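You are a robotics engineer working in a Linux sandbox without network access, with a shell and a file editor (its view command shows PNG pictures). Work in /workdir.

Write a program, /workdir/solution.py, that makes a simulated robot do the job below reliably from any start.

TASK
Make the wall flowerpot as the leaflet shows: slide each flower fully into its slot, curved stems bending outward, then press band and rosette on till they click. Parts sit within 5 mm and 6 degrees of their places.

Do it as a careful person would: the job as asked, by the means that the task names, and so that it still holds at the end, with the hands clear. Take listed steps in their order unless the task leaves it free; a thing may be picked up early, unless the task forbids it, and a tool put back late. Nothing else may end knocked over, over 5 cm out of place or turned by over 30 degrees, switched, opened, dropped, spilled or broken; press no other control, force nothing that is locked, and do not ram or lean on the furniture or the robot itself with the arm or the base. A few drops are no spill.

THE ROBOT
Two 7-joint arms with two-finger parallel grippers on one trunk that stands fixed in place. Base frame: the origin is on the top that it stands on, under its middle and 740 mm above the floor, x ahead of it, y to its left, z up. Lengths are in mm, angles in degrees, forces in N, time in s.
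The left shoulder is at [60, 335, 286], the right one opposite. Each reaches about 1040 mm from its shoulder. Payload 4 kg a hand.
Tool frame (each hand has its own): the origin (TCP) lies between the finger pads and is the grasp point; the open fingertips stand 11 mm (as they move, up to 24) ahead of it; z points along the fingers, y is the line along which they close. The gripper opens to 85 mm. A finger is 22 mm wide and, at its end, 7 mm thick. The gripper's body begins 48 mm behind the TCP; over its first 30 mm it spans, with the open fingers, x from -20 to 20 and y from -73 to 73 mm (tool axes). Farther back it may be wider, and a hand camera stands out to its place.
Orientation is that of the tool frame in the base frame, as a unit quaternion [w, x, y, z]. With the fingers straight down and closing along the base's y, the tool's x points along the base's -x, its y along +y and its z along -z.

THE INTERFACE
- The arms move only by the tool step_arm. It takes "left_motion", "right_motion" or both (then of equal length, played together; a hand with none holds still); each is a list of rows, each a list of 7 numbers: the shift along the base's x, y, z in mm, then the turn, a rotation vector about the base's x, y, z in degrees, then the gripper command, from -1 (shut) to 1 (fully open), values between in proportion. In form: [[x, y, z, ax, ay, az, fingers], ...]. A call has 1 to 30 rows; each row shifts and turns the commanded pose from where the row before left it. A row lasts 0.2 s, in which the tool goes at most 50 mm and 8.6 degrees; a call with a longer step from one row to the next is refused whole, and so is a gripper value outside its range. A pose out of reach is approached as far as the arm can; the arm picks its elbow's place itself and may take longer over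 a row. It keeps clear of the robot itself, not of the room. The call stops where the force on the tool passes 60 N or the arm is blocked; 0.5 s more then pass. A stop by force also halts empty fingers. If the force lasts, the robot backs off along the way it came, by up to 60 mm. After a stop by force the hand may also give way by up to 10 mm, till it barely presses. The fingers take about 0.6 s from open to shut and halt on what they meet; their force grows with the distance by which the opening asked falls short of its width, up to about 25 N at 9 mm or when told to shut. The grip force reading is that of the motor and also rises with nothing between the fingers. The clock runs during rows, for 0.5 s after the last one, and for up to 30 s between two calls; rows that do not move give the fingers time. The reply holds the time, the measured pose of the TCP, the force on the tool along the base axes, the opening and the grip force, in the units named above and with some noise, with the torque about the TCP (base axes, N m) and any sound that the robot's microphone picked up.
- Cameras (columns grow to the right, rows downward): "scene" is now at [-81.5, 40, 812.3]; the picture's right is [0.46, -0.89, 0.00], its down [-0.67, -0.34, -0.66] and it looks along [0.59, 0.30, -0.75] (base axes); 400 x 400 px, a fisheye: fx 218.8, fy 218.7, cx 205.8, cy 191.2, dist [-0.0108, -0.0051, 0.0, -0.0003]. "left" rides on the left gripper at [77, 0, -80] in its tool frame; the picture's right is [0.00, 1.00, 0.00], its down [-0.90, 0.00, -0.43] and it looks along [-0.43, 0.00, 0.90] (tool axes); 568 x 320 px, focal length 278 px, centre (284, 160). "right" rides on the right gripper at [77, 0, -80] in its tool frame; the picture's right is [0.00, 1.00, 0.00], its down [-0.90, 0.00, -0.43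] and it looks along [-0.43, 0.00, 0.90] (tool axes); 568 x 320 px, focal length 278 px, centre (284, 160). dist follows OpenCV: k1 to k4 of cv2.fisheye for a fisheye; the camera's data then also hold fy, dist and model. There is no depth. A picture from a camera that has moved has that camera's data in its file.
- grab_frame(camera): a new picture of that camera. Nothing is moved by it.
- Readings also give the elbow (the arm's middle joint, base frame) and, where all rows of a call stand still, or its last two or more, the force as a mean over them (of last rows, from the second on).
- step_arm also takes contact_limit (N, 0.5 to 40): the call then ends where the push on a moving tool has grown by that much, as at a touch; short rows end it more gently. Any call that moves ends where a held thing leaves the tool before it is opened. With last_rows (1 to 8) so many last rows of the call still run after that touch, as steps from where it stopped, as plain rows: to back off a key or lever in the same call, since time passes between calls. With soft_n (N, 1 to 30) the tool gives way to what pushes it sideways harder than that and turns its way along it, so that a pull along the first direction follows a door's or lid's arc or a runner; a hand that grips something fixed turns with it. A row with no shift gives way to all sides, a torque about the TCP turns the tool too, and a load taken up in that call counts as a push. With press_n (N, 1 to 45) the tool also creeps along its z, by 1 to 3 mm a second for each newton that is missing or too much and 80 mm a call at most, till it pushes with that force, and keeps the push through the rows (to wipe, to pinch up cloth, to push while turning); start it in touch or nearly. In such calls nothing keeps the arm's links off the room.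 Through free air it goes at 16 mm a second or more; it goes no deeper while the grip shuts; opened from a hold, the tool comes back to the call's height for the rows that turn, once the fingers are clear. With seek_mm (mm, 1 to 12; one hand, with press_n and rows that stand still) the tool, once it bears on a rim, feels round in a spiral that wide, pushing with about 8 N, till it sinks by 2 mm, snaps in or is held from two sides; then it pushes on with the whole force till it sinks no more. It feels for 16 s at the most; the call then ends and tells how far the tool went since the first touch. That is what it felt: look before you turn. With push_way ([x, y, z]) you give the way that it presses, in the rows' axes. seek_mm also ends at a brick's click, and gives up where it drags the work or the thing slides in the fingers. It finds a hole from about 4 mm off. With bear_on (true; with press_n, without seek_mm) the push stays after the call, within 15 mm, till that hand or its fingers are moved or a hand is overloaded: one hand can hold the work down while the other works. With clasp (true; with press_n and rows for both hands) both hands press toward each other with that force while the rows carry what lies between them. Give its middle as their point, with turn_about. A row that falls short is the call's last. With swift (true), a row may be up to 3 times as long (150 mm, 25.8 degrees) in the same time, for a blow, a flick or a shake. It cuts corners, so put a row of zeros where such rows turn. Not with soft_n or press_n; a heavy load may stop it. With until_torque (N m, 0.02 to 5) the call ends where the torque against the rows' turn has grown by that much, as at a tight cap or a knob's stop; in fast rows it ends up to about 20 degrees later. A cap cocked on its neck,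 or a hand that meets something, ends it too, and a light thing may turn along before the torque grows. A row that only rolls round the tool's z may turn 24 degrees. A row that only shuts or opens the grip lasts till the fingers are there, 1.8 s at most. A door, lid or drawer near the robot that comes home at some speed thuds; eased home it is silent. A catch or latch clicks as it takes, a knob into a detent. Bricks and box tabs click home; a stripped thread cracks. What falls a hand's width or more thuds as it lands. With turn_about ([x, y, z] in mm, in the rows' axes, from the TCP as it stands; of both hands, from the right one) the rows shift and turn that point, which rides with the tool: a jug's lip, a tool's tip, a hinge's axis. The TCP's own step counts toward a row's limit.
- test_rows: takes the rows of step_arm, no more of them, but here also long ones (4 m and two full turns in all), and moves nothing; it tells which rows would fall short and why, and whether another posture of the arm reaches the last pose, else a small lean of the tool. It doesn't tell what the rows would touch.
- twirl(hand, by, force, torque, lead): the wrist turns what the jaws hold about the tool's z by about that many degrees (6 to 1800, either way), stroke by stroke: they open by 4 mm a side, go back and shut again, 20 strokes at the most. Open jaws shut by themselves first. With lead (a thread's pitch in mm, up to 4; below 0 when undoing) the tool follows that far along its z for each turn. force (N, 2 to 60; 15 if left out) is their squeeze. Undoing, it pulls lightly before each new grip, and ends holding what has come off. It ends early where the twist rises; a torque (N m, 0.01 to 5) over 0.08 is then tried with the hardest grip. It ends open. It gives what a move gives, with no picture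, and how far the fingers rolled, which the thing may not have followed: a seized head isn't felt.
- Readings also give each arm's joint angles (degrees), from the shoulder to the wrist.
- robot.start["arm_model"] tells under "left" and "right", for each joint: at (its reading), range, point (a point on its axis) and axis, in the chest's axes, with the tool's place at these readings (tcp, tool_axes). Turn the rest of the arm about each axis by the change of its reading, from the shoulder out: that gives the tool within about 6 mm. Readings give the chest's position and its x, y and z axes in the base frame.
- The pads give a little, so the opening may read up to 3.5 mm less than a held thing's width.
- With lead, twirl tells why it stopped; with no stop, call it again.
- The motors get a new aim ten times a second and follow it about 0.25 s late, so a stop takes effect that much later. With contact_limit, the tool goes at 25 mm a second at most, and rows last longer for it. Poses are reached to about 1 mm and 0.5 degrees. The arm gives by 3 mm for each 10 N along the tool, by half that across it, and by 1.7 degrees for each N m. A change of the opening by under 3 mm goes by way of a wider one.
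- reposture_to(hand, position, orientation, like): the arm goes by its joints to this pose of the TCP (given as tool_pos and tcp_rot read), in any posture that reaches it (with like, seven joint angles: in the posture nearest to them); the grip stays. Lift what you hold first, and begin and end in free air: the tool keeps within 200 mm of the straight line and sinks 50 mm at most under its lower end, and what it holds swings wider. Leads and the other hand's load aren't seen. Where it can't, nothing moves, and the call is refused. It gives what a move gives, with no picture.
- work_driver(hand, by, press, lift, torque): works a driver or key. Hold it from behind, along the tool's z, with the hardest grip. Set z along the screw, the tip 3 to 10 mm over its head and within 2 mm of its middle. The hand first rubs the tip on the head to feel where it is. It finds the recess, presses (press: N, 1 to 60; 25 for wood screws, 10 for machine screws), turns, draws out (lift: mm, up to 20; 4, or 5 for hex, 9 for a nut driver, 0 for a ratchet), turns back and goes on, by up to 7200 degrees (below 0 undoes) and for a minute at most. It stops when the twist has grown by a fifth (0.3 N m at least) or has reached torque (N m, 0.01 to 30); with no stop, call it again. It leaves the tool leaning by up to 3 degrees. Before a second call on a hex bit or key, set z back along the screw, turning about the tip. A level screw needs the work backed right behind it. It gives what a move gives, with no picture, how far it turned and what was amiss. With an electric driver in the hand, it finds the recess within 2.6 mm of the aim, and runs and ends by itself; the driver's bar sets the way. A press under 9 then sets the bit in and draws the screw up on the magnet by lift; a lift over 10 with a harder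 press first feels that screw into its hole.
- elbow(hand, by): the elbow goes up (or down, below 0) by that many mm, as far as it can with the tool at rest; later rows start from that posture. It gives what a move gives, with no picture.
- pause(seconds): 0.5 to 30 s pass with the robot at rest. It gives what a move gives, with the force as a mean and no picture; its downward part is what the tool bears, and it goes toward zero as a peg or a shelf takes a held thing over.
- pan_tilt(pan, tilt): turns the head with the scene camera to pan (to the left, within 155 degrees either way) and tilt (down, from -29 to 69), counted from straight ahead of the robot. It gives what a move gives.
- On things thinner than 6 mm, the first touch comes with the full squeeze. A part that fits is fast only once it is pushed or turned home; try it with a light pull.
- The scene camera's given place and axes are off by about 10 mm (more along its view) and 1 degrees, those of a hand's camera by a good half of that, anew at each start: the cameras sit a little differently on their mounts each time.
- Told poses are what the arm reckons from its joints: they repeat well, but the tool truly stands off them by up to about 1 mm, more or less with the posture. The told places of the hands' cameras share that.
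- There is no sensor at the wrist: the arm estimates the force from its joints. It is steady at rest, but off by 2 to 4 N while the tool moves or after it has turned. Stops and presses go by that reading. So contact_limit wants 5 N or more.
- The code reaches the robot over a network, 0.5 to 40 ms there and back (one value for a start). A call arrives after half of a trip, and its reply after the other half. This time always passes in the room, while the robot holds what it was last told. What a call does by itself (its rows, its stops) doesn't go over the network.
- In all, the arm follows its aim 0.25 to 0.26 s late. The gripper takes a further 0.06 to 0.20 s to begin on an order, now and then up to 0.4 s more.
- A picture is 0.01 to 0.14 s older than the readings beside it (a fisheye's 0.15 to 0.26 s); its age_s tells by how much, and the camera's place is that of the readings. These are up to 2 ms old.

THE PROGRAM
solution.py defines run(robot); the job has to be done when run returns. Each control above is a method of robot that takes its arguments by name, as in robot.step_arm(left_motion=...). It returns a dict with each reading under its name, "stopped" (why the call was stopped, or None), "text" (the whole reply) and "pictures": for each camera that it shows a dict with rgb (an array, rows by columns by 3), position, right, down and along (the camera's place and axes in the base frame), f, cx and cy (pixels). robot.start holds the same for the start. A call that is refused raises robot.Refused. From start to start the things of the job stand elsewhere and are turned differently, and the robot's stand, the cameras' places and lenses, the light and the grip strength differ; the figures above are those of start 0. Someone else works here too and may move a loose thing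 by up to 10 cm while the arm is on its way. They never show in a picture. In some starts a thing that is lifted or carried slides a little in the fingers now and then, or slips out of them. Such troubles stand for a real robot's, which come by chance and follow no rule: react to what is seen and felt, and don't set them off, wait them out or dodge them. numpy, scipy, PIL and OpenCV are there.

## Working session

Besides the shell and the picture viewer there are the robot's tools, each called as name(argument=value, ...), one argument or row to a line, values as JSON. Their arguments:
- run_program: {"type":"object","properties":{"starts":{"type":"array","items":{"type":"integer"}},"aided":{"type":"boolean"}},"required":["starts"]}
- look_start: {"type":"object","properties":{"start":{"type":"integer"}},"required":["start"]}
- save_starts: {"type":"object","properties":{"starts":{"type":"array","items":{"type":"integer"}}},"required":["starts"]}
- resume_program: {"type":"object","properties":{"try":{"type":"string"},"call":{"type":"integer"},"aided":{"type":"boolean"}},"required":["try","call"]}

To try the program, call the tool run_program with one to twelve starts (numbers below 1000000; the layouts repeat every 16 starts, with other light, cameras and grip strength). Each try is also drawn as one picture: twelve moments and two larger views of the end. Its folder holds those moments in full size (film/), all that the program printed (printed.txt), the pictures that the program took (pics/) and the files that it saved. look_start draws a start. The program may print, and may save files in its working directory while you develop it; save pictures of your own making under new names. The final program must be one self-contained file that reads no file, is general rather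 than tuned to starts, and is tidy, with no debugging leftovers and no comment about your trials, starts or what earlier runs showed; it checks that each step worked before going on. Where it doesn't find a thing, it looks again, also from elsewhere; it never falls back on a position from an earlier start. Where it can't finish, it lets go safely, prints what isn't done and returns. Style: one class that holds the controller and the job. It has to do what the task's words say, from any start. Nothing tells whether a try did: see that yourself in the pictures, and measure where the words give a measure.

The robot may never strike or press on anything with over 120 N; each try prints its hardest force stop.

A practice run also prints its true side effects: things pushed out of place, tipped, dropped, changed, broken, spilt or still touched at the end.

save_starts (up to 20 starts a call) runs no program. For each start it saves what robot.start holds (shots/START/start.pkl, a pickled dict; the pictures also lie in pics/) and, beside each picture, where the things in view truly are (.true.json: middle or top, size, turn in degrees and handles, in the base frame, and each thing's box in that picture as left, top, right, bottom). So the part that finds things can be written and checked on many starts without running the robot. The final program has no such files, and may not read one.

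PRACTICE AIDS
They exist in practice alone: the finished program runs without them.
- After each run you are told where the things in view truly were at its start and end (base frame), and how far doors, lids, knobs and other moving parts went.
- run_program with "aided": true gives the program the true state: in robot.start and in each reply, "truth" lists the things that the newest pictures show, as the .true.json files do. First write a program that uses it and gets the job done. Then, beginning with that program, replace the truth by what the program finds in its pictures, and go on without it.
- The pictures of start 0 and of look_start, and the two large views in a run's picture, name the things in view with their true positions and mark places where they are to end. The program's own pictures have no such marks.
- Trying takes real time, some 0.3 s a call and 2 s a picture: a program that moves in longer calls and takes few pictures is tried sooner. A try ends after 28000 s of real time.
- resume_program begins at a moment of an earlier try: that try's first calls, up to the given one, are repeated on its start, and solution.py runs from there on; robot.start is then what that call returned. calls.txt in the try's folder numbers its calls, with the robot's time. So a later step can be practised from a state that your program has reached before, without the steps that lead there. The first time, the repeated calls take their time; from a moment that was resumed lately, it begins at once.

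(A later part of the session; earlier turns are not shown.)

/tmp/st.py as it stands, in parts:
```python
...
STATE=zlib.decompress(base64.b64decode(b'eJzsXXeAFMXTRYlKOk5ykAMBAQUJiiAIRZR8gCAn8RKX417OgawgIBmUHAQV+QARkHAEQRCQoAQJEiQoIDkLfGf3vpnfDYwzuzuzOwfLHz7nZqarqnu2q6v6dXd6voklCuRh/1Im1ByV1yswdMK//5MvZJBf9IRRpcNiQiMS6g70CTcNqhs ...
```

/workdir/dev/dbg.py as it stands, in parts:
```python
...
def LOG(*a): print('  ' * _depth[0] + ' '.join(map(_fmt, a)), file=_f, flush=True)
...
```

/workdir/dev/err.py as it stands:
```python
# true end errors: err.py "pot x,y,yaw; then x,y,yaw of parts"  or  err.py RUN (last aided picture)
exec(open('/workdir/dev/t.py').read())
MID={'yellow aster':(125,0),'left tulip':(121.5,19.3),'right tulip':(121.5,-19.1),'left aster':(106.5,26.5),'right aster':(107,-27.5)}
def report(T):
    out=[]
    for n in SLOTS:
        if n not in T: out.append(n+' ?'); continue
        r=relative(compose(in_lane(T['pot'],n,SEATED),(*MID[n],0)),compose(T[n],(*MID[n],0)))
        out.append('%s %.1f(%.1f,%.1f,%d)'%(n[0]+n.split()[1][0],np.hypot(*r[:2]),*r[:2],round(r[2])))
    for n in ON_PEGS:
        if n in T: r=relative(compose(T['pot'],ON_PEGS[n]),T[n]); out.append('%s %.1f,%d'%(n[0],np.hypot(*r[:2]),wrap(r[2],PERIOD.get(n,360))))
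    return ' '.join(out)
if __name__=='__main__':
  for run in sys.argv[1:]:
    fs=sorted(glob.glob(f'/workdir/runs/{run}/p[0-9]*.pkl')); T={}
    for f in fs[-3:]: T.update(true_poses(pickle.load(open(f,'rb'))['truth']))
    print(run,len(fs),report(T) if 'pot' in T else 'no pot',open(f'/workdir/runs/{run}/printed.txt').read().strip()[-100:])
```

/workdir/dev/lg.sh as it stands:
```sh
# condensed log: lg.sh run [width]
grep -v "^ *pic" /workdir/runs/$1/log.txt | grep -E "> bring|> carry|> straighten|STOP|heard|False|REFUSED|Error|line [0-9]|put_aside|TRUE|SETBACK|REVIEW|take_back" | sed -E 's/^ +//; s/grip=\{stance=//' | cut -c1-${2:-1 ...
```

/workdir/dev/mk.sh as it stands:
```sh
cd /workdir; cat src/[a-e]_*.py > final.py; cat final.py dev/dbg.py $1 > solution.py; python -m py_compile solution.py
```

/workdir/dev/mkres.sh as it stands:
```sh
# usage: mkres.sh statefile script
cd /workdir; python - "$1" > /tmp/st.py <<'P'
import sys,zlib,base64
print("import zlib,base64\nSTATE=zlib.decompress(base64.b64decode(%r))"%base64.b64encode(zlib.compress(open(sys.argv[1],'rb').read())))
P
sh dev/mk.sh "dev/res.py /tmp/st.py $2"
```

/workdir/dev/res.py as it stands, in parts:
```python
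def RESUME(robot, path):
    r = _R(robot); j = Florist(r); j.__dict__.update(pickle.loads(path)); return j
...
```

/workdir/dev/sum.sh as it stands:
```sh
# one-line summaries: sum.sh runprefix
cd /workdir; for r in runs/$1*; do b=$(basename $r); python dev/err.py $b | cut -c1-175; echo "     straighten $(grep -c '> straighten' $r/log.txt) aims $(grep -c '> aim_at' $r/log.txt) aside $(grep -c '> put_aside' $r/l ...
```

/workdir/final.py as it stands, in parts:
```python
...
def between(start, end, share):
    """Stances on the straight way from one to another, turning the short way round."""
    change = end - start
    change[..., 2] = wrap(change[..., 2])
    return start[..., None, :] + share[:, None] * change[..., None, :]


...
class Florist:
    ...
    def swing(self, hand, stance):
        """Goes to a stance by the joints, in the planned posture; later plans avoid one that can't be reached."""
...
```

run_program(
  starts=[17,19,21,24,25,27,28,29,30,31,38,42],
  aided=true,
)

```text
start 17: the program ran to its end; ended at 952 s after 477 calls; force stops 0; side effects: none; picture: runs/030_start17/film.png
truly, at the start (base frame, mm): slotted flowerpot middle [204.0, 542.0, 19.0], turned -11.0 degrees; aster stem middle [223.0, 710.0, 11.0], turned 115.0 degrees; tulip stem middle [303.0, 250.0, 11.0], turned 86.0 degrees; aster stem middle [306.0, 999.0, 11.0], turned 85.0 degrees; tulip stem middle [253.0, 888.0, 11.0], turned 88.0 degrees; aster stem middle [250.0, 381.0, 11.0], turned 72.0 degrees; scalloped rim band middle [184.0, 115.0, 6.0], turned -52.0 degrees; foam rosette middle [411.0, 514.0, 8.0], turned -143.0 degrees; folded white t-shirt middle [301.0, -125.0, 30.0], turned 91.0 degrees; folded blue t-shirt middle [306.0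, -119.0, 10.0], turned 89.0 degrees
truly, at the end (base frame, mm): slotted flowerpot middle [303.0, 505.0, 19.0], turned 14.0 degrees; aster stem middle [173.0, 540.0, 11.0], turned 48.0 degrees; tulip stem middle [205.0, 594.0, 11.0], turned 31.0 degrees; aster stem middle [270.0, 628.0, 11.0], turned 15.0 degrees; tulip stem middle [345.0, 631.0, 11.0], turned -1.0 degrees; aster stem middle [401.0, 600.0, 11.0], turned -17.0 degrees; scalloped rim band middle [295.0, 537.0, 35.0], turned 15.0 degrees; foam rosette middle [308.0, 488.0, 37.0], turned -22.0 degrees; leaflet middle [-97.0, 680.0, 133.0], turned 82.0 degrees
The flowerpot is finished.

start 19: the program ran to its end; ended at 1103 s after 538 calls; force stops 0; side effects: none; picture: runs/030_start19/film.png
truly, at the start (base frame, mm): slotted flowerpot middle [285.0, 534.0, 19.0], turned 161.0 degrees; aster stem middle [279.0, 686.0, 11.0], turned -86.0 degrees; tulip stem middle [247.0, 195.0, 11.0], turned 102.0 degrees; aster stem middle [222.0, 972.0, 11.0], turned 86.0 degrees; tulip stem middle [199.0, 848.0, 11.0], turned 74.0 degrees; aster stem middle [264.0, 316.0, 11.0], turned 92.0 degrees; scalloped rim band middle [230.0, 38.0, 6.0], turned -124.0 degrees; foam rosette middle [66.0, 608.0, 8.0], turned -113.0 degrees; folded white t-shirt middle [251.0, -175.0, 30.0], turned 91.0 degrees; folded blue t-shirt middle [256.0, -169.0, 10.0], turned 89.0 degrees
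truly, at the end (base frame, mm): slotted flowerpot middle [312.0, 261.0, 19.0], turned 151.0 degrees; aster stem middle [381.0, 145.0, 11.0], turned -177.0 degrees; tulip stem middle [321.0, 129.0, 11.0], turned 167.0 degrees; aster stem middle [248.0, 151.0, 11.0], turned 149.0 degrees; tulip stem middle [194.0, 200.0, 11.0], turned 135.0 degrees; aster stem middle [175.0, 260.0, 11.0], turned 119.0 degrees; scalloped rim band middle [296.0, 232.0, 35.0], turned 151.0 degrees; foam rosette middle [320.0, 277.0, 37.0], turned 115.0 degrees; leaflet middle [-97.0, 664.0, 133.0], turned 96.0 degrees
The flowerpot is finished.

start 21: the program ran to its end; ended at 855 s after 408 calls; force stops 0; side effects: wp stem4 on the floor; picture: runs/030_start21/film.png
truly, at the start (base frame, mm): slotted flowerpot middle [267.0, 480.0, 19.0], turned -176.0 degrees; aster stem middle [177.0, 629.0, 11.0], turned 77.0 degrees; tulip stem middle [162.0, 111.0, 11.0], turned 93.0 degrees; aster stem middle [155.0, 872.0, 11.0], turned 88.0 degrees; tulip stem middle [239.0, 751.0, 11.0], turned 101.0 degrees; aster stem middle [137.0, 223.0, 11.0], turned 88.0 degrees; scalloped rim band middle [159.0, -45.0, 6.0], turned 146.0 degrees; foam rosette middle [307.0, 353.0, 8.0], turned -146.0 degrees
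truly, at the end (base frame, mm): slotted flowerpot middle [200.0, 690.0, 19.0], turned 46.0 degrees; aster stem middle [71.0, 652.0, 11.0], turned 78.0 degrees; tulip stem middle [70.0, 715.0, 11.0], turned 62.0 degrees; aster stem middle [111.0, 781.0, 11.0], turned 44.0 degrees; tulip stem middle [173.0, 820.0, 11.0], turned 28.0 degrees; aster stem middle [412.0, 1015.0, -729.0], turned -5.0 degrees; scalloped rim band middle [159.0, -45.0, 6.0], turned 146.0 degrees; foam rosette middle [307.0, 353.0, 8.0], turned -146.0 degrees
Stopped: the right aster is nowhere to be seen
Not done: right aster, band, rosette

start 24: the program ran to its end; ended at 1067 s after 514 calls; force stops 0; side effects: none; picture: runs/030_start24/film.png
truly, at the start (base frame, mm): slotted flowerpot middle [190.0, 640.0, 19.0], turned 24.0 degrees; aster stem middle [373.0, 617.0, 11.0], turned 173.0 degrees; tulip stem middle [235.0, 181.0, 11.0], turned 103.0 degrees; aster stem middle [273.0, 916.0, 11.0], turned 83.0 degrees; tulip stem middle [258.0, 790.0, 11.0], turned 93.0 degrees; aster stem middle [359.0, 384.0, 11.0], turned 63.0 degrees; scalloped rim band middle [150.0, 20.0, 6.0], turned -61.0 degrees; foam rosette middle [178.0, 388.0, 8.0], turned -70.0 degrees; folded white t-shirt middle [301.0, -225.0, 30.0], turned 91.0 degrees; folded blue t-shirt middle [306.0, -219.0, 10.0], turned 89.0 degrees
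truly, at the end (base frame, mm): slotted flowerpot middle [341.0, 263.0, 19.0], turned 151.0 degrees; aster stem middle [411.0, 147.0, 11.0], turned -177.0 degrees; tulip stem middle [351.0, 131.0, 11.0], turned 168.0 degrees; aster stem middle [280.0, 151.0, 11.0], turned 151.0 degrees; tulip stem middle [224.0, 200.0, 11.0], turned 136.0 degrees; aster stem middle [204.0, 260.0, 11.0], turned 120.0 degrees; scalloped rim band middle [325.0, 234.0, 35.0], turned 151.0 degrees; foam rosette middle [349.0, 279.0, 37.0], turned 151.0 degrees
The flowerpot is finished.

start 25: the program ran to its end; ended at 993 s after 492 calls; force stops 0; side effects: none; picture: runs/030_start25/film.png
truly, at the start (base frame, mm): slotted flowerpot middle [320.0, 559.0, 19.0], turned 55.0 degrees; aster stem middle [262.0, 737.0, 11.0], turned 90.0 degrees; tulip stem middle [277.0, 256.0, 11.0], turned 88.0 degrees; aster stem middle [194.0, 989.0, 11.0], turned 84.0 degrees; tulip stem middle [218.0, 864.0, 11.0], turned 89.0 degrees; aster stem middle [265.0, 347.0, 11.0], turned -89.0 degrees; scalloped rim band middle [319.0, 97.0, 6.0], turned 145.0 degrees; folded white t-shirt middle [301.0, -125.0, 30.0], turned 91.0 degrees; folded blue t-shirt middle [306.0, -119.0, 10.0], turned 89.0 degrees
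truly, at the end (base frame, mm): slotted flowerpot middle [188.0, 509.0, 19.0], turned -19.0 degrees; aster stem middle [100.0, 611.0, 11.0], turned 12.0 degrees; tulip stem middle [157.0, 637.0, 11.0], turned -4.0 degrees; aster stem middle [231.0, 629.0, 11.0], turned -20.0 degrees; tulip stem middle [293.0, 589.0, 11.0], turned -36.0 degrees; aster stem middle [323.0, 532.0, 11.0], turned -53.0 degrees; scalloped rim band middle [198.0, 540.0, 35.0], turned -19.0 degrees; foam rosette middle [182.0, 491.0, 37.0], turned 17.0 degrees; leaflet middle [-69.0, 665.0, 133.0], turned 99.0 degrees
The flowerpot is finished.

start 27: the program ran to its end; ended at 519 s after 247 calls; force stops 0; side effects: wp stem1 on the floor; picture: runs/030_start27/film.png
truly, at the start (base frame, mm): slotted flowerpot middle [267.0, 359.0, 19.0], turned 175.0 degrees; aster stem middle [298.0, 560.0, 11.0], turned 107.0 degrees; tulip stem middle [127.0, 140.0, 11.0], turned 96.0 degrees; aster stem middle [243.0, 810.0, 11.0], turned 77.0 degrees; tulip stem middle [108.0, 611.0, 11.0], turned 168.0 degrees; aster stem middle [250.0, 234.0, 11.0], turned 93.0 degrees; scalloped rim band middle [278.0, -22.0, 6.0], turned 99.0 degrees; foam rosette middle [136.0, -15.0, 8.0], turned -121.0 degrees; folded white t-shirt middle [251.0, -275.0, 30.0], turned 91.0 degrees; folded blue t-shirt middle [256.0, -269.0, 10.0], turned 89.0 degrees
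truly, at the end (base frame, mm): slotted flowerpot middle [216.0, 706.0, 19.0], turned -47.0 degrees; aster stem middle [371.0, 553.0, 11.0], turned -178.0 degrees; tulip stem middle [244.0, 1485.0, -729.0], turned 80.0 degrees; aster stem middle [306.0, 796.0, 11.0], turned -45.0 degrees; tulip stem middle [30.0, 535.0, 11.0], turned -176.0 degrees; aster stem middle [260.0, 229.0, 11.0], turned 84.0 degrees; scalloped rim band middle [278.0, -22.0, 6.0], turned 99.0 degrees; foam rosette middle [136.0, -15.0, 8.0], turned -121.0 degrees
Stopped: the left tulip is nowhere to be seen
Not done: left tulip, right tulip, left aster, right aster, band, rosette

start 28: the program ran to its end; ended at 1006 s after 481 calls; force stops 0; side effects: none; picture: runs/030_start28/film.png
truly, at the start (base frame, mm): slotted flowerpot middle [302.0, 321.0, 19.0], turned -92.0 degrees; aster stem middle [146.0, 515.0, 11.0], turned 99.0 degrees; tulip stem middle [228.0, -6.0, 11.0], turned 88.0 degrees; aster stem middle [118.0, 732.0, 11.0], turned 89.0 degrees; tulip stem middle [260.0, 638.0, 11.0], turned 85.0 degrees; aster stem middle [137.0, 123.0, 11.0], turned 70.0 degrees; scalloped rim band middle [254.0, -155.0, 6.0], turned -135.0 degrees; foam rosette middle [155.0, 287.0, 8.0], turned -21.0 degrees
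truly, at the end (base frame, mm): slotted flowerpot middle [312.0, 240.0, 19.0], turned 151.0 degrees; aster stem middle [381.0, 124.0, 11.0], turned -177.0 degrees; tulip stem middle [318.0, 108.0, 11.0], turned 166.0 degrees; aster stem middle [247.0, 130.0, 11.0], turned 149.0 degrees; tulip stem middle [194.0, 179.0, 11.0], turned 134.0 degrees; aster stem middle [175.0, 241.0, 11.0], turned 118.0 degrees; scalloped rim band middle [295.0, 211.0, 35.0], turned 150.0 degrees; foam rosette middle [320.0, 255.0, 37.0], turned -137.0 degrees; folded white t-shirt middle [251.0, -375.0, 30.0], turned 91.0 degrees; folded blue t-shirt middle [256.0, -369.0, 10.0], turned 89.0 degrees
The flowerpot is finished.

start 29: the program ran to its end; ended at 997 s after 488 calls; force stops 0; side effects: none; picture: runs/030_start29/film.png
truly, at the start (base frame, mm): slotted flowerpot middle [298.0, 605.0, 19.0], turned -10.0 degrees; aster stem middle [273.0, 753.0, 11.0], turned 78.0 degrees; tulip stem middle [284.0, 252.0, 11.0], turned 95.0 degrees; aster stem middle [323.0, 1015.0, 11.0], turned 98.0 degrees; tulip stem middle [239.0, 886.0, 11.0], turned 77.0 degrees; aster stem middle [242.0, 397.0, 11.0], turned 105.0 degrees; scalloped rim band middle [379.0, 103.0, 6.0], turned 116.0 degrees; foam rosette middle [387.0, 384.0, 8.0], turned 112.0 degrees; folded white t-shirt middle [301.0, -125.0, 30.0], turned 91.0 degrees; folded blue t-shirt middle [306.0, -119.0, 10.0], turned 89.0 degrees
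truly, at the end (base frame, mm): slotted flowerpot middle [203.0, 530.0, 19.0], turned -15.0 degrees; aster stem middle [108.0, 625.0, 11.0], turned 17.0 degrees; tulip stem middle [163.0, 656.0, 11.0], turned 1.0 degrees; aster stem middle [237.0, 653.0, 11.0], turned -16.0 degrees; tulip stem middle [303.0, 619.0, 11.0], turned -31.0 degrees; aster stem middle [336.0, 565.0, 11.0], turned -47.0 degrees; scalloped rim band middle [212.0, 562.0, 35.0], turned -15.0 degrees; foam rosette middle [199.0, 513.0, 37.0], turned -158.0 degrees; leaflet middle [-63.0, 638.0, 133.0], turned 109.0 degrees
The flowerpot is finished.

start 30: the program ran to its end; ended at 1152 s after 574 calls; force stops 0; side effects: none; picture: runs/030_start30/film.png
truly, at the start (base frame, mm): slotted flowerpot middle [233.0, 456.0, 19.0], turned -87.0 degrees; aster stem middle [390.0, 532.0, 11.0], turned 165.0 degrees; tulip stem middle [134.0, 154.0, 11.0], turned 67.0 degrees; aster stem middle [184.0, 906.0, 11.0], turned 69.0 degrees; tulip stem middle [209.0, 731.0, 11.0], turned 68.0 degrees; aster stem middle [290.0, 302.0, 11.0], turned 90.0 degrees; scalloped rim band middle [296.0, -9.0, 6.0], turned 151.0 degrees; foam rosette middle [374.0, 194.0, 8.0], turned 165.0 degrees; folded white t-shirt middle [301.0, -225.0, 30.0], turned 91.0 degrees; folded blue t-shirt middle [306.0, -219.0, 10.0], turned 89.0 degrees
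truly, at the end (base frame, mm): slotted flowerpot middle [188.0, 507.0, 19.0], turned -24.0 degrees; aster stem middle [107.0, 615.0, 11.0], turned 9.0 degrees; tulip stem middle [166.0, 638.0, 11.0], turned -8.0 degrees; aster stem middle [238.0, 624.0, 11.0], turned -23.0 degrees; tulip stem middle [298.0, 581.0, 11.0], turned -39.0 degrees; aster stem middle [324.0, 521.0, 11.0], turned -56.0 degrees; scalloped rim band middle [201.0, 537.0, 35.0], turned -24.0 degrees; foam rosette middle [181.0, 491.0, 37.0], turned -133.0 degrees; leaflet middle [-79.0, 646.0, 133.0], turned 86.0 degrees
The flowerpot is finished.

start 31: the program ran to its end; ended at 885 s after 453 calls; force stops 0; side effects: none; picture: runs/030_start31/film.png
truly, at the start (base frame, mm): slotted flowerpot middle [284.0, 580.0, 19.0], turned -113.0 degrees; aster stem middle [280.0, 776.0, 11.0], turned 92.0 degrees; tulip stem middle [232.0, 237.0, 11.0], turned 92.0 degrees; aster stem middle [269.0, 979.0, 11.0], turned 69.0 degrees; tulip stem middle [254.0, 861.0, 11.0], turned 88.0 degrees; aster stem middle [311.0, 324.0, 11.0], turned 89.0 degrees; scalloped rim band middle [336.0, 144.0, 6.0], turned 179.0 degrees; foam rosette middle [376.0, 422.0, 8.0], turned 24.0 degrees; leaflet middle [-23.0, 706.0, 133.0], turned 79.0 degrees; folded white t-shirt middle [301.0, -125.0, 30.0], turned 91.0 degrees; folded blue t-shirt middle [306.0, -119.0, 10.0], turned 89.0 degrees
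truly, at the end (base frame, mm): slotted flowerpot middle [175.0, 508.0, 19.0], turned -43.0 degrees; aster stem middle [136.0, 637.0, 11.0], turned -11.0 degrees; tulip stem middle [199.0, 638.0, 11.0], turned -28.0 degrees; aster stem middle [262.0, 600.0, 11.0], turned -44.0 degrees; tulip stem middle [304.0, 537.0, 11.0], turned -60.0 degrees; aster stem middle [307.0, 474.0, 11.0], turned -76.0 degrees; scalloped rim band middle [198.0, 532.0, 35.0], turned -43.0 degrees; foam rosette middle [163.0, 495.0, 37.0], turned 65.0 degrees; leaflet middle [-23.0, 706.0, 133.0], turned 79.0 degrees
The flowerpot is finished.

start 38: the program ran to its end; ended at 1060 s after 532 calls; force stops 0; side effects: none; picture: runs/030_start38/film.png
truly, at the start (base frame, mm): slotted flowerpot middle [281.0, 504.0, 19.0], turned -4.0 degrees; aster stem middle [273.0, 637.0, 11.0], turned 98.0 degrees; tulip stem middle [158.0, 238.0, 11.0], turned -90.0 degrees; aster stem middle [151.0, 947.0, 11.0], turned 82.0 degrees; tulip stem middle [253.0, 834.0, 11.0], turned 96.0 degrees; aster stem middle [262.0, 342.0, 11.0], turned 85.0 degrees; scalloped rim band middle [240.0, 52.0, 6.0], turned -166.0 degrees; foam rosette middle [98.0, 553.0, 8.0], turned 134.0 degrees; folded white t-shirt middle [251.0, -175.0, 30.0], turned 91.0 degrees; folded blue t-shirt middle [256.0, -169.0, 10.0], turned 89.0 degrees
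truly, at the end (base frame, mm): slotted flowerpot middle [306.0, 262.0, 19.0], turned 149.0 degrees; aster stem middle [374.0, 144.0, 11.0], turned -178.0 degrees; tulip stem middle [312.0, 129.0, 11.0], turned 166.0 degrees; aster stem middle [243.0, 151.0, 11.0], turned 150.0 degrees; tulip stem middle [188.0, 202.0, 11.0], turned 134.0 degrees; aster stem middle [170.0, 264.0, 11.0], turned 117.0 degrees; scalloped rim band middle [289.0, 234.0, 35.0], turned 149.0 degrees; foam rosette middle [315.0, 278.0, 37.0], turned 6.0 degrees; leaflet middle [-67.0, 628.0, 133.0], turned 94.0 degrees
The flowerpot is finished.

start 42: the program ran to its end; ended at 999 s after 488 calls; force stops 0; side effects: none; picture: runs/030_start42/film.png
truly, at the start (base frame, mm): slotted flowerpot middle [314.0, 205.0, 19.0], turned 14.0 degrees; aster stem middle [256.0, 350.0, 11.0], turned 90.0 degrees; tulip stem middle [267.0, -159.0, 11.0], turned 97.0 degrees; tulip stem middle [273.0, 451.0, 11.0], turned 97.0 degrees; aster stem middle [278.0, -22.0, 11.0], turned 101.0 degrees; scalloped rim band middle [248.0, -309.0, 6.0], turned 150.0 degrees; foam rosette middle [104.0, 209.0, 8.0], turned -71.0 degrees
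truly, at the end (base frame, mm): slotted flowerpot middle [188.0, 227.0, 19.0], turned -89.0 degrees; aster stem middle [253.0, 345.0, 11.0], turned -57.0 degrees; tulip stem middle [298.0, 301.0, 11.0], turned -73.0 degrees; aster stem middle [315.0, 230.0, 11.0], turned -89.0 degrees; tulip stem middle [301.0, 157.0, 11.0], turned -105.0 degrees; aster stem middle [257.0, 109.0, 11.0], turned -122.0 degrees; scalloped rim band middle [221.0, 228.0, 35.0], turned -88.0 degrees; foam rosette middle [170.0, 226.0, 37.0], turned -53.0 degrees; folded white t-shirt middle [301.0, -525.0, 30.0], turned 91.0 degrees; folded blue t-shirt middle [306.0, -519.0, 10.0], turned 89.0 degrees
The flowerpot is finished.
```

```bash
cd /workdir; sh dev/sum.sh 030; echo; sh dev/lg.sh 030_start21 170 | grep -v "STOP the force" | tail -14; echo; sh dev/lg.sh 030_start27 170 | grep -v "STOP the force" | tail -22
```

```text
030_start17 93 ya 2.4(0.8,2.3,1) lt 2.0(0.4,1.9,1) rt 1.8(1.7,0.7,1) la 1.9(-0.7,1.8,2) ra 1.6(1.6,0.5,1) b 0.1,1 r 0.8,0 The flowerpot is finished.
     straighten 4 aims 2 aside 1 refused 0  1 ('the yellow aster is not between the fingers') 
030_start19 101 ya 2.7(0.7,-2.6,-2) lt 0.9(0.9,0.0,0) rt 2.2(0.9,-2.0,0) la 1.0(0.9,-0.5,0) ra 1.7(1.2,-1.2,0) b 0.1,0 r 0.8,0 The flowerpot is finished.
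     straighten 3 aims 2 aside 4 refused 0  1 ('the rosette is not between the fingers') 
030_start21 85 ya 3.7(0.7,-3.6,-2) lt 1.0(0.8,0.5,0) rt 3.4(0.4,-3.4,-2) la 0.7(-0.3,0.7,0) ra 263.5(145.0,-220.0,-19) b 762.7,100 r 337.9,-12 Stopped: the right aster is nowh
Not done: right aster, band, rosette
     straighten 0 aims 0 aside 3 refused 0  1 SETBACK LookupError('the right aster is nowhere to be seen') 
030_start24 98 ya 1.4(1.0,0.9,0) lt 1.2(0.7,1.0,1) rt 1.6(1.6,0.1,1) la 1.1(0.9,0.5,0) ra 2.3(2.2,0.5,1) b 0.1,0 r 0.8,0 The flowerpot is finished.
     straighten 3 aims 2 aside 4 refused 0  1 ('the left tulip is no longer where it was') 
030_start25 95 ya 1.9(1.0,-1.6,-1) lt 0.9(0.5,-0.8,-1) rt 1.9(0.1,-1.9,-1) la 0.8(0.6,-0.5,-1) ra 2.8(0.3,-2.8,-2) b 0.8,0 r 1.0,0 The flowerpot is finished.
     straighten 3 aims 2 aside 2 refused 0  1 ('the pot is not between the fingers') 
030_start27 63 ya 4.5(0.7,4.4,2) lt 651.5(556.5,338.8,111) rt 370.2(-369.1,-29.7,-113) la 339.1(-226.2,-252.6,-163) ra 444.8(-166.9,-412.3,163) b 753.7,146 r 711.9,-2 ulip is 
Not done: left tulip, right tulip, left aster, right aster, band, rosette
     straighten 0 aims 0 aside 2 refused 0  1 ('the pot is not between the fingers') 1 ('the left hand did not get to its place') 1 ('the left tulip is not in line with its slot') 1 SETBACK LookupError('the left tulip is nowhere to be seen') 
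030_start28 91 ya 3.7(1.2,-3.5,-2) lt 3.3(1.6,-2.9,-1) rt 2.2(0.9,-2.0,-1) la 1.0(0.9,-0.5,0) ra 3.0(0.3,-3.0,-1) b 1.1,-1 r 1.0,0 The flowerpot is finished.
     straighten 2 aims 2 aside 2 refused 0 
030_start29 99 ya 1.5(1.1,-1.0,-1) lt 1.2(1.0,-0.7,0) rt 2.7(2.1,-1.6,0) la 0.3(0.1,-0.3,0) ra 2.2(2.1,-0.8,0) b 0.5,0 r 0.8,1 The flowerpot is finished.
     straighten 3 aims 2 aside 1 refused 0  1 ('the yellow aster is no longer where it was') 
030_start30 109 ya 2.0(0.7,1.9,1) lt 1.8(1.0,1.6,0) rt 2.3(1.7,1.6,1) la 1.9(-0.3,1.9,1) ra 1.5(1.5,-0.1,0) b 0.4,0 r 0.5,-1 The flowerpot is finished.
     straighten 9 aims 2 aside 1 refused 0  1 ('the left tulip is not between the fingers') 
030_start31 89 ya 0.9(0.1,-0.9,-1) lt 1.3(1.0,-0.8,-1) rt 3.3(-0.2,-3.3,-1) la 0.8(0.6,-0.4,0) ra 2.7(-0.4,-2.7,-1) b 0.5,0 r 0.3,0 The flowerpot is finished.
     straighten 3 aims 2 aside 1 refused 0 
030_start38 99 ya 3.4(1.1,3.2,1) lt 2.1(1.2,1.8,1) rt 2.3(1.5,1.7,1) la 2.7(0.6,2.6,1) ra 1.5(1.2,0.8,0) b 0.3,0 r 0.6,1 The flowerpot is finished.
     straighten 5 aims 2 aside 3 refused 0 
030_start42 96 ya 0.9(0.5,0.8,0) lt 1.1(1.1,0.1,0) rt 1.6(1.6,-0.1,0) la 0.3(0.2,0.2,0) ra 1.5(0.9,-1.3,-1) b 0.5,1 r 0.7,0 The flowerpot is finished.
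     straighten 2 aims 2 aside 1 refused 1  1 ('the right hand did not get to its place') 

> carry left tulip {hand=left [130.2 1.9 4.6 29.4 -20.0]} goal=[141.2 561.5 114.5]}
> bring left tulip
> bring right tulip
> carry right tulip {hand=left [136.0 -2.6 175.4 27.1 0.0]} goal=[218.3 575.3 82.4]}
> bring right tulip
> bring left aster
> carry left aster {hand=left [77.0 0.0 0.0 27.1 0.0]} goal=[94.7 559.0 130.4]}
> bring left aster
> bring right aster
> carry right aster {hand=left [68.8 0.0 0.0 29.4 -20.0]} goal=[261.6 587.8 67.6]}
> bring right aster
> carry right aster {hand=left [144.5 -9.5 157.0 26.6 0.0]} goal=[211.0 798.1 104.1]}
. 373 step l 762.00 [185.1, 940.6, 87.4] F [0.3, -1.7, -0.2] op 84.80 {'heard': 'thud, thud, thud'}
SETBACK LookupError('the right aster is nowhere to be seen')

> put_aside left aster
> carry left aster {hand=left [144.5 9.5 23.0 26.6 0.0]} goal=[340.0 660.0 -88.4]}
> bring pot
> carry pot {hand=left [-14.4 3.6 45.0 56.4 12.0]} goal=[205.0 540.0 97.5]}
SETBACK InterruptedError('the pot is not between the fingers')
> bring pot
> carry pot {hand=left [-14.4 3.6 45.0 56.4 12.0]} goal=[205.0 540.0 97.5]}
> bring yellow aster
> carry yellow aster {hand=left [149.0 0.0 0.0 27.1 0.0]} goal=[197.2 605.4 97.5]}
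. 109 repo l 235.80 [188.2, 768.1, 92.4] F [0.0, -1.0, -1.3] op 0.00 STOP the held thing left the tool; the commanded p {'heard': 'thud', 'stopped (left hand)': 'the held
SETBACK InterruptedError('the left hand did not get to its place')
> bring yellow aster
> carry yellow aster {hand=left [149.0 0.0 0.0 27.1 0.0]} goal=[197.2 605.4 97.5]}
> bring yellow aster
> bring left tulip
> carry left tulip {hand=left [68.8 0.0 0.0 29.4 -20.0]} goal=[159.1 606.8 113.4]}
> bring left tulip
SETBACK InterruptedError('the left tulip is not in line with its slot')
> bring left tulip
> carry left tulip {hand=left [136.0 2.6 184.6 27.1 0.0]} goal=[238.6 780.1 58.9]}
. 213 step l 427.20 [306.1, 897.7, 87.8] F [0.3, 0.2, -1.6] op 84.80 {'heard': 'thud'}
SETBACK LookupError('the left tulip is nowhere to be seen')
```

```bash
cd /workdir && awk '/> carry right aster \{hand=left grip=\{stance=\[68.8/{f=1} f' runs/030_start21/log.txt | grep -v "^ *pic" | head -75 | cut -c1-150
```

```text
    > carry right aster {hand=left grip={stance=[68.8 0.0 0.0 29.4 -20.0]} goal=[261.6 587.8 67.6]}
      > find left right aster [173.6 194.9 178.1 94.4 -20.0]
        . 338 repo l 700.60 [236.8, 249.6, 217.6] F [-0.3, 2.0, 1.3] op 85.20
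        fit right aster {pose=[242.6 190.5 177.6] score=0.90 seen=1.00 spread=0.52} moved [-0.3 2.0 -0.5] lift 0.00
      > take left right aster {stance=[68.8 0.0 0.0 29.4 -20.0]}
        . 340 repo l 704.50 [174.1, 193.7, 89.4] F [-0.2, 3.8, 2.4] op 85.20
        fit right aster {pose=[244.5 191.6 178.1] score=0.90 seen=1.00 spread=0.34} moved [-1.9 -1.1 0.4] lift 0.00
        . 342 step l 705.70 [174.0, 193.7, 89.2] F [-0.2, 2.9, 2.8] op 25.60
        . 343 step l 706.60 [175.6, 194.1, 54.6] F [-0.3, 3.5, 1.2] op 25.60
        . 344 step l 708.20 [175.6, 193.8, 29.0] F [1.6, 0.5, -0.3] op 25.60 contact_limit=8
        . 345 step l 709.30 [175.7, 193.8, 29.1] F [1.6, 0.2, 1.1] op 12.00
      . 346 step l 711.10 [175.7, 193.6, 94.3] F [0.2, 0.2, -0.2] op 12.00
      . 347 repo l 712.80 [275.9, 250.5, 94.4] F [1.8, -0.9, -0.6] op 12.00
      . 348 repo l 715.60 [278.4, 350.7, 94.1] F [0.3, -1.4, -0.7] op 12.00
      . 349 repo l 718.60 [281.4, 450.9, 94.0] F [0.1, -0.9, 1.0] op 12.00
      . 350 repo l 721.40 [283.9, 551.4, 94.5] F [0.0, -1.2, -1.0] op 12.00
      . 351 repo l 724.60 [288.1, 651.3, 94.5] F [-1.6, -2.7, 1.2] op 12.00
    < carry True
    > put_down right aster {hand=left grip={stance=[68.8 0.0 0.0 29.4 -20.0]} goal=[261.6 587.8 67.6]}
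      . 352 step l 727.70 [288.2, 651.7, 31.9] F [-0.3, -0.9, 2.7] op 12.00 contact_limit=8
      . 353 step l 728.60 [287.4, 651.1, 29.9] F [0.8, 1.4, -0.7] op 26.00
      . 354 step l 729.80 [287.6, 651.4, 90.7] F [0.9, -0.2, -0.6] op 26.00
      . 355 step l 731.10 [287.5, 651.3, 89.7] F [-0.6, 1.1, -2.2] op 85.20
      > find left right aster [287.7 651.4 -292.4 89.9 -20.0]
        . 356 repo l 735.40 [322.4, 705.4, 178.1] F [3.3, 1.8, -1.2] op 85.20
        fit right aster {pose=[260.3 589.2 67.3] score=0.99 seen=1.00 spread=0.34} moved [0.8 1.7 -0.4] lift 0.00
> advance
  @call 357
  > bring right aster
    > carry right aster {hand=left grip={stance=[144.5 -9.5 157.0 26.6 0.0]} goal=[211.0 798.1 104.1]}
      > find left right aster [325.0 718.8 -135.7 91.6 0.0]
        . 358 repo l 743.10 [318.3, 697.0, 177.9] F [3.1, 3.6, -3.3] op 85.20
        fit right aster {pose=[260.7 590.0 67.1] score=0.98 seen=1.00 spread=0.29} moved [0.8 -0.0 -0.2] lift 0.00
      > take left right aster {stance=[144.5 -9.5 157.0 26.6 0.0]}
        . 360 repo l 744.90 [325.6, 718.7, 86.0] F [1.6, 4.2, -0.3] op 85.20
        fit right aster {pose=[260.8 590.2 66.9] score=0.97 seen=1.00 spread=0.19} moved [0.3 -0.1 -0.1] lift 0.00
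        . 362 step l 746.10 [325.3, 718.7, 86.5] F [2.6, 3.3, -0.5] op 36.40
        . 363 step l 747.20 [326.1, 718.8, 52.7] F [1.3, 2.2, -1.7] op 36.40
        . 364 step l 748.80 [326.0, 719.3, 26.8] F [1.4, -0.7, 2.4] op 36.40 contact_limit=8
        . 365 step l 749.90 [326.0, 719.3, 26.6] F [2.4, -0.4, 1.1] op 24.80
      . 366 step l 751.60 [326.1, 719.0, 91.5] F [2.0, -1.3, 0.9] op 24.80
      . 367 repo l 752.80 [278.5, 792.5, 91.0] F [2.2, -1.0, -0.2] op 24.80
      . 368 repo l 754.00 [231.6, 866.9, 91.0] F [0.3, 1.0, 0.8] op 24.80
      . 369 repo l 755.60 [185.3, 941.1, 91.5] F [0.8, -0.3, 0.9] op 24.80
    < carry True
    > put_down right aster {hand=left grip={stance=[144.5 -9.5 157.0 26.6 0.0]} goal=[211.0 798.1 104.1]}
      . 370 step l 758.80 [185.0, 940.9, 27.0] F [1.9, -0.7, 0.3] op 24.80 contact_limit=8
      . 371 step l 759.70 [185.0, 940.9, 27.0] F [1.9, -0.7, -0.1] op 36.40
      . 372 step l 760.80 [185.1, 940.5, 87.7] F [0.6, -0.7, -1.1] op 36.40
      . 373 step l 762.00 [185.1, 940.6, 87.4] F [0.3, -1.7, -0.2] op 84.80 {'heard': 'thud, thud, thud'}
      > find left right aster [185.1 940.6 -98.9 87.1 0.0]
        . 374 repo l 763.60 [192.5, 918.6, 177.9] F [1.9, -1.4, -1.0] op 84.80
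        fit right aster {pose=[164.9 782.2 106.2] score=0.09 seen=1.00 spread=2.15} moved [-4.2 48.5 2.2] lift 0.00
        . 376 repo l 769.20 [249.1, 915.1, 286.8] F [-0.5, -1.3, -0.8] op 84.80
        fit right aster {pose=[158.4 789.0 92.9] score=0.09 seen=1.00 spread=6.49} moved [3.9 53.2 -11.2] lift 0.00
        . 378 repo l 779.10 [267.5, 912.6, 255.3] F [0.3, 2.0, 0.8] op 84.80
        fit right aster {pose=[160.2 786.5 91.8] score=0.10 seen=1.00 spread=inf} moved [1.0 52.0 -12.2] lift 0.00
        . 380 repo l 786.20 [370.8, 159.8, 420.4] F [1.6, 0.0, 0.3] op 84.80
        . 382 repo l 793.90 [369.9, 480.1, 420.1] F [1.5, 0.9, 0.5] op 84.80
        . 384 repo l 797.70 [369.9, 800.2, 420.0] F [-0.3, 0.6, 0.1] op 84.80
        . 386 repo l 801.40 [289.6, 689.7, 299.7] F [0.3, 1.3, -0.7] op 84.80
        . 387 step r 802.80 [289.8, -690.3, 300.0] F [-0.5, 2.8, 3.4] op 85.20
        . 388 repo r 806.90 [370.3, -480.1, 419.4] F [-2.5, 2.4, 1.4] op 85.20
        . 390 repo r 814.80 [370.4, -159.8, 420.0] F [1.3, 1.8, 2.2] op 85.20
        . 392 repo r 818.20 [370.1, 160.4, 420.2] F [0.2, 1.3, 1.7] op 85.20
        . 394 repo r 824.40 [290.1, -690.1, 300.4] F [0.0, 3.0, 0.6] op 85.20
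        . 395 repo l 830.00 [370.2, -0.2, 419.6] F [-0.8, 1.7, -0.1] op 84.80
        . 397 repo l 833.40 [370.0, 320.0, 420.2] F [2.7, -0.9, 0.5] op 84.80
        . 399 repo l 836.80 [369.5, 640.3, 419.9] F [0.0, 0.7, -0.1] op 84.80
        . 401 repo l 839.90 [289.5, 690.0, 299.9] F [-0.5, 0.3, -0.7] op 84.80
        . 402 repo r 842.80 [370.1, -640.1, 420.1] F [1.2, 2.5, 1.9] op 85.20
        . 404 repo r 846.10 [369.6, -319.9, 419.6] F [3.1, 1.7, 2.1] op 85.20
        . 406 repo r 849.50 [370.1, 0.0, 419.4] F [0.0, 3.0, 1.8] op 85.20
  SETBACK LookupError('the right aster is nowhere to be seen')
> let_go
```

```bash
cd /workdir && awk '/> carry left tulip \{hand=left grip=\{stance=\[68.8/{f=1} f' runs/030_start27/log.txt | head -104 | grep -v "> find\|@call\|> advance" | cut -c1-140
```

```text
    > carry left tulip {hand=left grip={stance=[68.8 0.0 0.0 29.4 -20.0]} goal=[159.1 606.8 113.4]}
        . 168 repo l 341.60 [147.8, 120.6, 195.1] F [2.1, 1.6, -0.2] op 85.10
        pic p039 left
        fit left tulip {pose=[247.2 174.0 -174.1] score=0.94 seen=1.00 spread=0.32} moved [1.2 -2.9 0.2] lift 0.00
      > take left left tulip {stance=[68.8 0.0 0.0 29.4 -20.0]}
        . 170 repo l 345.00 [179.0, 167.6, 89.6] F [0.2, 0.6, 0.3] op 85.10
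        pic p040 left
        fit left tulip {pose=[246.6 173.5 -174.2] score=0.94 seen=1.00 spread=0.30} moved [0.7 0.5 -0.1] lift 0.00
        . 172 step l 346.40 [179.1, 167.1, 89.5] F [0.2, 0.3, -0.1] op 25.90
        . 173 step l 347.30 [177.9, 166.7, 54.8] F [0.7, -1.1, 0.7] op 25.90
        . 174 step l 348.80 [178.0, 166.7, 28.9] F [-1.5, 1.2, 0.6] op 25.90 contact_limit=8
        . 175 step l 349.90 [178.1, 166.6, 28.9] F [-1.6, 1.1, 0.4] op 12.10
      . 176 step l 351.60 [178.1, 166.6, 94.8] F [0.3, 1.6, -2.1] op 12.10
      . 177 repo l 353.50 [235.2, 243.3, 94.6] F [0.3, -0.7, -1.2] op 12.10
      . 178 repo l 355.20 [290.4, 321.7, 94.0] F [0.4, 1.1, -0.6] op 12.10
      . 179 repo l 356.60 [344.9, 400.4, 94.4] F [0.9, -0.7, -1.8] op 12.10
      . 180 repo l 359.20 [273.7, 490.2, 94.8] F [0.0, 1.3, -1.2] op 12.10
      . 181 repo l 362.10 [202.9, 580.5, 94.0] F [0.2, 0.3, -1.4] op 12.10
      . 182 repo l 365.10 [131.7, 669.8, 94.7] F [0.1, 1.5, -0.8] op 12.10
    < carry True
    > put_down left tulip {hand=left grip={stance=[68.8 0.0 0.0 29.4 -20.0]} goal=[159.1 606.8 113.4]}
      . 183 step l 368.20 [132.1, 669.6, 31.2] F [0.5, -0.3, 5.5] op 12.10 contact_limit=8
      . 184 step l 369.50 [131.8, 669.1, 31.1] F [0.3, 0.5, 1.2] op 25.90
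      . 185 step l 370.60 [131.4, 669.5, 89.9] F [0.7, 0.6, -0.3] op 25.90
      . 186 step l 371.90 [131.5, 669.6, 89.8] F [0.7, -0.5, -0.1] op 85.10
        . 187 repo l 375.60 [90.1, 736.2, 177.7] F [-0.2, 0.3, -0.4] op 85.10
        pic p041 left
        fit left tulip {pose=[160.6 609.9 114.0] score=0.99 seen=1.00 spread=0.31} moved [2.3 -2.6 0.6] lift 0.00
  > bring left tulip
    > slide_in left tulip
      > watch_lane left tulip {hand=left merit=38.00 hold=[-51.9 0.0 360.0 55.1 -35.0]}
        . 189 repo l 385.50 [140.9, 648.9, 217.6] F [-1.0, 2.6, 0.8] op 85.10
        pic p042 left
        fit pot {pose=[206.1 546.5 97.4] score=0.00 seen=0.99 spread=inf} moved [0.0 0.0 0.0] lift 0.00
  SETBACK InterruptedError('the left tulip is not in line with its slot')
> let_go
  . 191 step r 387.00 [289.8, -690.3, 300.0] F [0.4, -1.4, -1.9] op 84.80
    . 192 repo l 391.50 [204.0, 597.8, 194.8] F [-1.4, 0.5, -0.5] op 85.10
    pic p043 left
    fit pot {pose=[206.1 546.5 97.4] score=0.00 seen=1.00 spread=inf} moved [0.0 0.0 0.0] lift 0.00
    . 194 repo l 397.00 [191.1, 549.6, 297.5] F [-0.5, 1.8, -1.0] op 85.10
    pic p044 left
    fit pot {pose=[206.1 546.5 97.4] score=0.00 seen=1.00 spread=inf} moved [0.0 0.0 0.0] lift 0.00
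    fit pot {pose=[216.8 706.8 42.9] score=0.99 seen=0.97 spread=0.59} moved [0.0 -0.6 0.2] lift 0.00
    . 196 repo l 402.10 [98.7, 736.6, 177.5] F [-0.4, 0.1, -0.7] op 85.10
    pic p045 left
    fit left tulip {pose=[160.2 609.9 114.1] score=0.99 seen=1.00 spread=0.28} moved [0.1 0.3 0.1] lift 0.00
  > bring left tulip
    > carry left tulip {hand=left grip={stance=[136.0 2.6 184.6 27.1 0.0]} goal=[238.6 780.1 58.9]}
        . 198 repo l 407.30 [96.1, 729.8, 177.7] F [1.3, 0.4, 0.0] op 85.10
        pic p046 left
        fit left tulip {pose=[159.9 610.1 114.1] score=0.99 seen=1.00 spread=0.29} moved [0.3 0.3 0.0] lift 0.00
      > take left left tulip {stance=[136.0 2.6 184.6 27.1 0.0]}
        . 200 repo l 409.60 [102.0, 733.0, 86.8] F [-1.5, -0.1, -0.2] op 85.10
        pic p047 left
        fit left tulip {pose=[159.6 609.8 114.0] score=0.97 seen=0.90 spread=0.17} moved [-0.1 0.4 -0.1] lift 0.00
        . 202 step l 411.20 [102.0, 732.9, 86.7] F [-1.5, -0.2, 0.2] op 23.90
        . 203 step l 412.20 [101.9, 732.7, 53.1] F [-0.5, -0.2, 1.1] op 23.90
        . 204 step l 413.80 [102.0, 732.3, 27.1] F [0.7, -0.4, -0.5] op 23.90 contact_limit=8
        . 205 step l 414.70 [102.0, 732.2, 27.0] F [1.2, -0.5, -0.7] op 13.70
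      . 206 step l 416.40 [101.9, 732.8, 92.3] F [-0.8, 0.1, -1.8] op 13.70
      . 207 repo l 417.70 [170.8, 788.5, 92.0] F [-0.9, 0.2, -0.8] op 13.70
      . 208 repo l 419.10 [238.7, 842.7, 92.0] F [-0.4, 0.1, -2.0] op 13.70
      . 209 repo l 420.60 [306.6, 897.6, 92.1] F [-0.4, 0.3, -0.8] op 13.70
    < carry True
    > put_down left tulip {hand=left grip={stance=[136.0 2.6 184.6 27.1 0.0]} goal=[238.6 780.1 58.9]}
      . 210 step l 423.70 [306.6, 898.1, 27.3] F [1.7, -0.4, 1.0] op 13.70 contact_limit=8
      . 211 step l 424.80 [306.6, 898.0, 27.1] F [1.3, -0.5, 0.3] op 24.50
      . 212 step l 425.90 [306.0, 897.4, 87.6] F [0.8, -0.1, -2.5] op 24.50
      . 213 step l 427.20 [306.1, 897.7, 87.8] F [0.3, 0.2, -1.6] op 84.80 {'heard': 'thud'}
        . 214 repo l 428.70 [300.4, 900.5, 177.4] F [2.1, 1.9, -0.6] op 84.80
        pic p048 left
        fit left tulip {pose=[293.0 752.5 71.0] score=0.06 seen=1.00 spread=inf} moved [4.5 -60.8 12.1] lift 0.00
        . 216 repo l 434.00 [287.8, 913.5, 297.6] F [1.4, -0.4, -1.4] op 84.80
        pic p049 left
        fit left tulip {pose=[299.0 767.6 71.6] score=0.05 seen=1.00 spread=inf} moved [20.5 -58.2 12.7] lift 0.00
        . 218 repo l 443.80 [308.3, 903.7, 237.8] F [0.8, 1.4, -0.2] op 84.80
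        pic p050 left
        fit left tulip {pose=[294.8 756.6 70.4] score=0.05 seen=1.00 spread=inf} moved [8.9 -60.3 11.6] lift 0.00
        . 220 repo l 451.20 [370.5, 160.0, 420.1] F [1.6, 0.8, -1.4] op 84.80
        pic p051 left
        . 222 repo l 459.20 [370.4, 480.2, 420.2] F [2.1, -1.2, -0.2] op 84.80
        pic p052 left
        . 224 repo l 463.00 [370.2, 800.2, 420.0] F [1.1, 0.1, -0.5] op 84.80
        pic p053 left
        . 226 repo l 466.70 [289.5, 690.1, 300.1] F [1.9, 1.0, -0.1] op 84.80
        . 227 repo r 470.60 [370.1, -480.1, 420.2] F [-0.3, -0.7, 0.4] op 84.80
        pic p054 right
        . 229 repo r 478.50 [370.3, -159.7, 419.7] F [1.1, -3.5, 0.9] op 84.80
        pic p055 right
```

```bash
cd /workdir && cat dev/res.py; sed -n '175,184p' runs/030_start27/calls.txt; cat > dev/e20.py <<'E'
def run(robot):
  try:
    j=RESUME(robot,STATE); r=j.robot
    def tr():
        for c in ('left','scene'):
            o=robot.grab_frame(camera=c)
            for t in o['truth']:
                if 'tulip' in t['name'] or 'pot' in t['name']: LOG('   ',c,t['name'],t['centre'],t['yaw'],t.get('tilt'))
    tr()
    way=np.array([[178.1,166.6,-174.2,94.4,-20],[345,400,-180,94.4,-20],[131.7,669.8,113.4,94.4,-20]])
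    j.stance['left']=way[1].copy()
    a,b=way[1:]
    for s in between(a,b,np.arange(1,4)/3):
        j.swing('left',s); tr()
  except Exception: LOG(traceback.format_exc())
E
ls runs/030_start27/state*; sh dev/mkres.sh runs/030_start27/state167.pkl dev/e20.py
```

```text
def RESUME(robot, path):
    r = _R(robot); j = Florist(r); j.__dict__.update(pickle.loads(path)); return j
def TRUE(j, hand, *words):
    j.shoot(hand); LOG('TRUE', *[(t['name'][:9], t['centre'], t['yaw'], 'tilt', t['tilt'], t['foot_top_z']) for t in j.robot.truth if any(w in t['name'] for w in words) and np.hypot(*np.subtract(t['centre'][:2], j.stance[hand][:2])) < 200])
175 349.9 s step_arm
176 351.6 s step_arm
177 353.5 s reposture_to
178 355.2 s reposture_to
179 356.6 s reposture_to
180 359.2 s reposture_to
181 362.1 s reposture_to
182 365.1 s reposture_to
183 368.2 s step_arm
184 369.5 s step_arm
runs/030_start27/state111.pkl
runs/030_start27/state113.pkl
runs/030_start27/state129.pkl
runs/030_start27/state167.pkl
runs/030_start27/state188.pkl
runs/030_start27/state191.pkl
runs/030_start27/state195.pkl
runs/030_start27/state197.pkl
runs/030_start27/state30.pkl
runs/030_start27/state48.pkl
runs/030_start27/state65.pkl
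runs/030_start27/state76.pkl
runs/030_start27/state78.pkl
runs/030_start27/state98.pkl
```

resume_program(
  try="030_start27",
  call=179,
  aided=true,
)

```text
start 27: the program ran to its end; ended at 365 s after 11 calls; force stops 0; side effects: wp stem1 is still touched; picture: runs/031_start27/film.png
truly, at the start (base frame, mm): slotted flowerpot middle [267.0, 359.0, 19.0], turned 175.0 degrees; aster stem middle [298.0, 560.0, 11.0], turned 107.0 degrees; tulip stem middle [127.0, 140.0, 11.0], turned 96.0 degrees; aster stem middle [243.0, 810.0, 11.0], turned 77.0 degrees; tulip stem middle [108.0, 611.0, 11.0], turned 168.0 degrees; aster stem middle [250.0, 234.0, 11.0], turned 93.0 degrees; scalloped rim band middle [278.0, -22.0, 6.0], turned 99.0 degrees; foam rosette middle [136.0, -15.0, 8.0], turned -121.0 degrees; folded white t-shirt middle [251.0, -275.0, 30.0], turned 91.0 degrees; folded blue t-shirt middle [256.0, -269.0, 10.0], turned 89.0 degrees
truly, at the end (base frame, mm): slotted flowerpot middle [210.0, 701.0, 19.0], turned -47.0 degrees; aster stem middle [371.0, 553.0, 11.0], turned -178.0 degrees; tulip stem middle [94.0, 710.0, 57.0], turned 24.0 degrees; aster stem middle [299.0, 792.0, 11.0], turned -44.0 degrees; tulip stem middle [30.0, 535.0, 11.0], turned -176.0 degrees; aster stem middle [260.0, 229.0, 11.0], turned 84.0 degrees; scalloped rim band middle [278.0, -22.0, 6.0], turned 99.0 degrees; foam rosette middle [136.0, -15.0, 8.0], turned -121.0 degrees; leaflet middle [-145.0, 452.0, 133.0], turned 79.0 degrees
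```

```bash
cd /workdir && cat runs/031_start27/log.txt | cut -c1-150; ls runs/031_start27/pics; python - <<'E'
import cv2,glob,numpy as np
fs=sorted(glob.glob('/workdir/runs/031_start27/pics/*left.png'))[-4:]
ims=[cv2.imread(f) for f in fs]
while len(ims)<4: ims.append(ims[0]*0)
cv2.imwrite('/tmp/m.png',np.vstack([np.hstack(ims[:2]),np.hstack(ims[2:])]))
E
```

```text
    left slotted flowerpot [205.0, 543.0, 19.0] 7.00 0
    left tulip stem [294.0, 381.0, 57.0] 90.00 18
    left tulip stem [30.0, 535.0, 11.0] -176.00 0
    scene slotted flowerpot [205.0, 543.0, 19.0] 7.00 0
    scene tulip stem [294.0, 381.0, 57.0] 90.00 18
    scene tulip stem [30.0, 535.0, 11.0] -176.00 0
. 1 repo l 359.20 [273.9, 490.2, 94.3] F [-0.2, 1.0, -0.9] op 12.10
    left slotted flowerpot [197.0, 599.0, 19.0] -10.00 0
    left tulip stem [219.0, 492.0, 56.0] 68.00 19
    left tulip stem [30.0, 535.0, 11.0] -176.00 0
    scene slotted flowerpot [197.0, 599.0, 19.0] -10.00 0
    scene tulip stem [219.0, 492.0, 56.0] 68.00 19
    scene tulip stem [30.0, 535.0, 11.0] -176.00 0
. 2 repo l 362.10 [202.7, 579.7, 94.4] F [0.4, 0.7, -1.4] op 12.10
    left slotted flowerpot [200.0, 682.0, 19.0] -38.00 0
    left tulip stem [152.0, 602.0, 56.0] 46.00 19
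    left tulip stem [30.0, 535.0, 11.0] -176.00 0
    scene slotted flowerpot [200.0, 682.0, 19.0] -38.00 0
    scene tulip stem [152.0, 602.0, 56.0] 46.00 19
    scene tulip stem [30.0, 535.0, 11.0] -176.00 0
. 3 repo l 365.10 [132.1, 669.5, 94.1] F [0.3, 2.0, -0.8] op 12.10
    left slotted flowerpot [210.0, 701.0, 19.0] -47.00 0
    left tulip stem [94.0, 710.0, 57.0] 24.00 17
    left tulip stem [30.0, 535.0, 11.0] -176.00 0
    scene slotted flowerpot [210.0, 701.0, 19.0] -47.00 0
    scene tulip stem [94.0, 710.0, 57.0] 24.00 17
    scene tulip stem [30.0, 535.0, 11.0] -176.00 0
213_left.json
213_left.png
214_scene.json
214_scene.png
216_left.json
216_left.png
217_scene.json
217_scene.png
219_left.json
219_left.png
220_scene.json
220_scene.png
222_left.json
222_left.png
223_scene.json
223_scene.png
```

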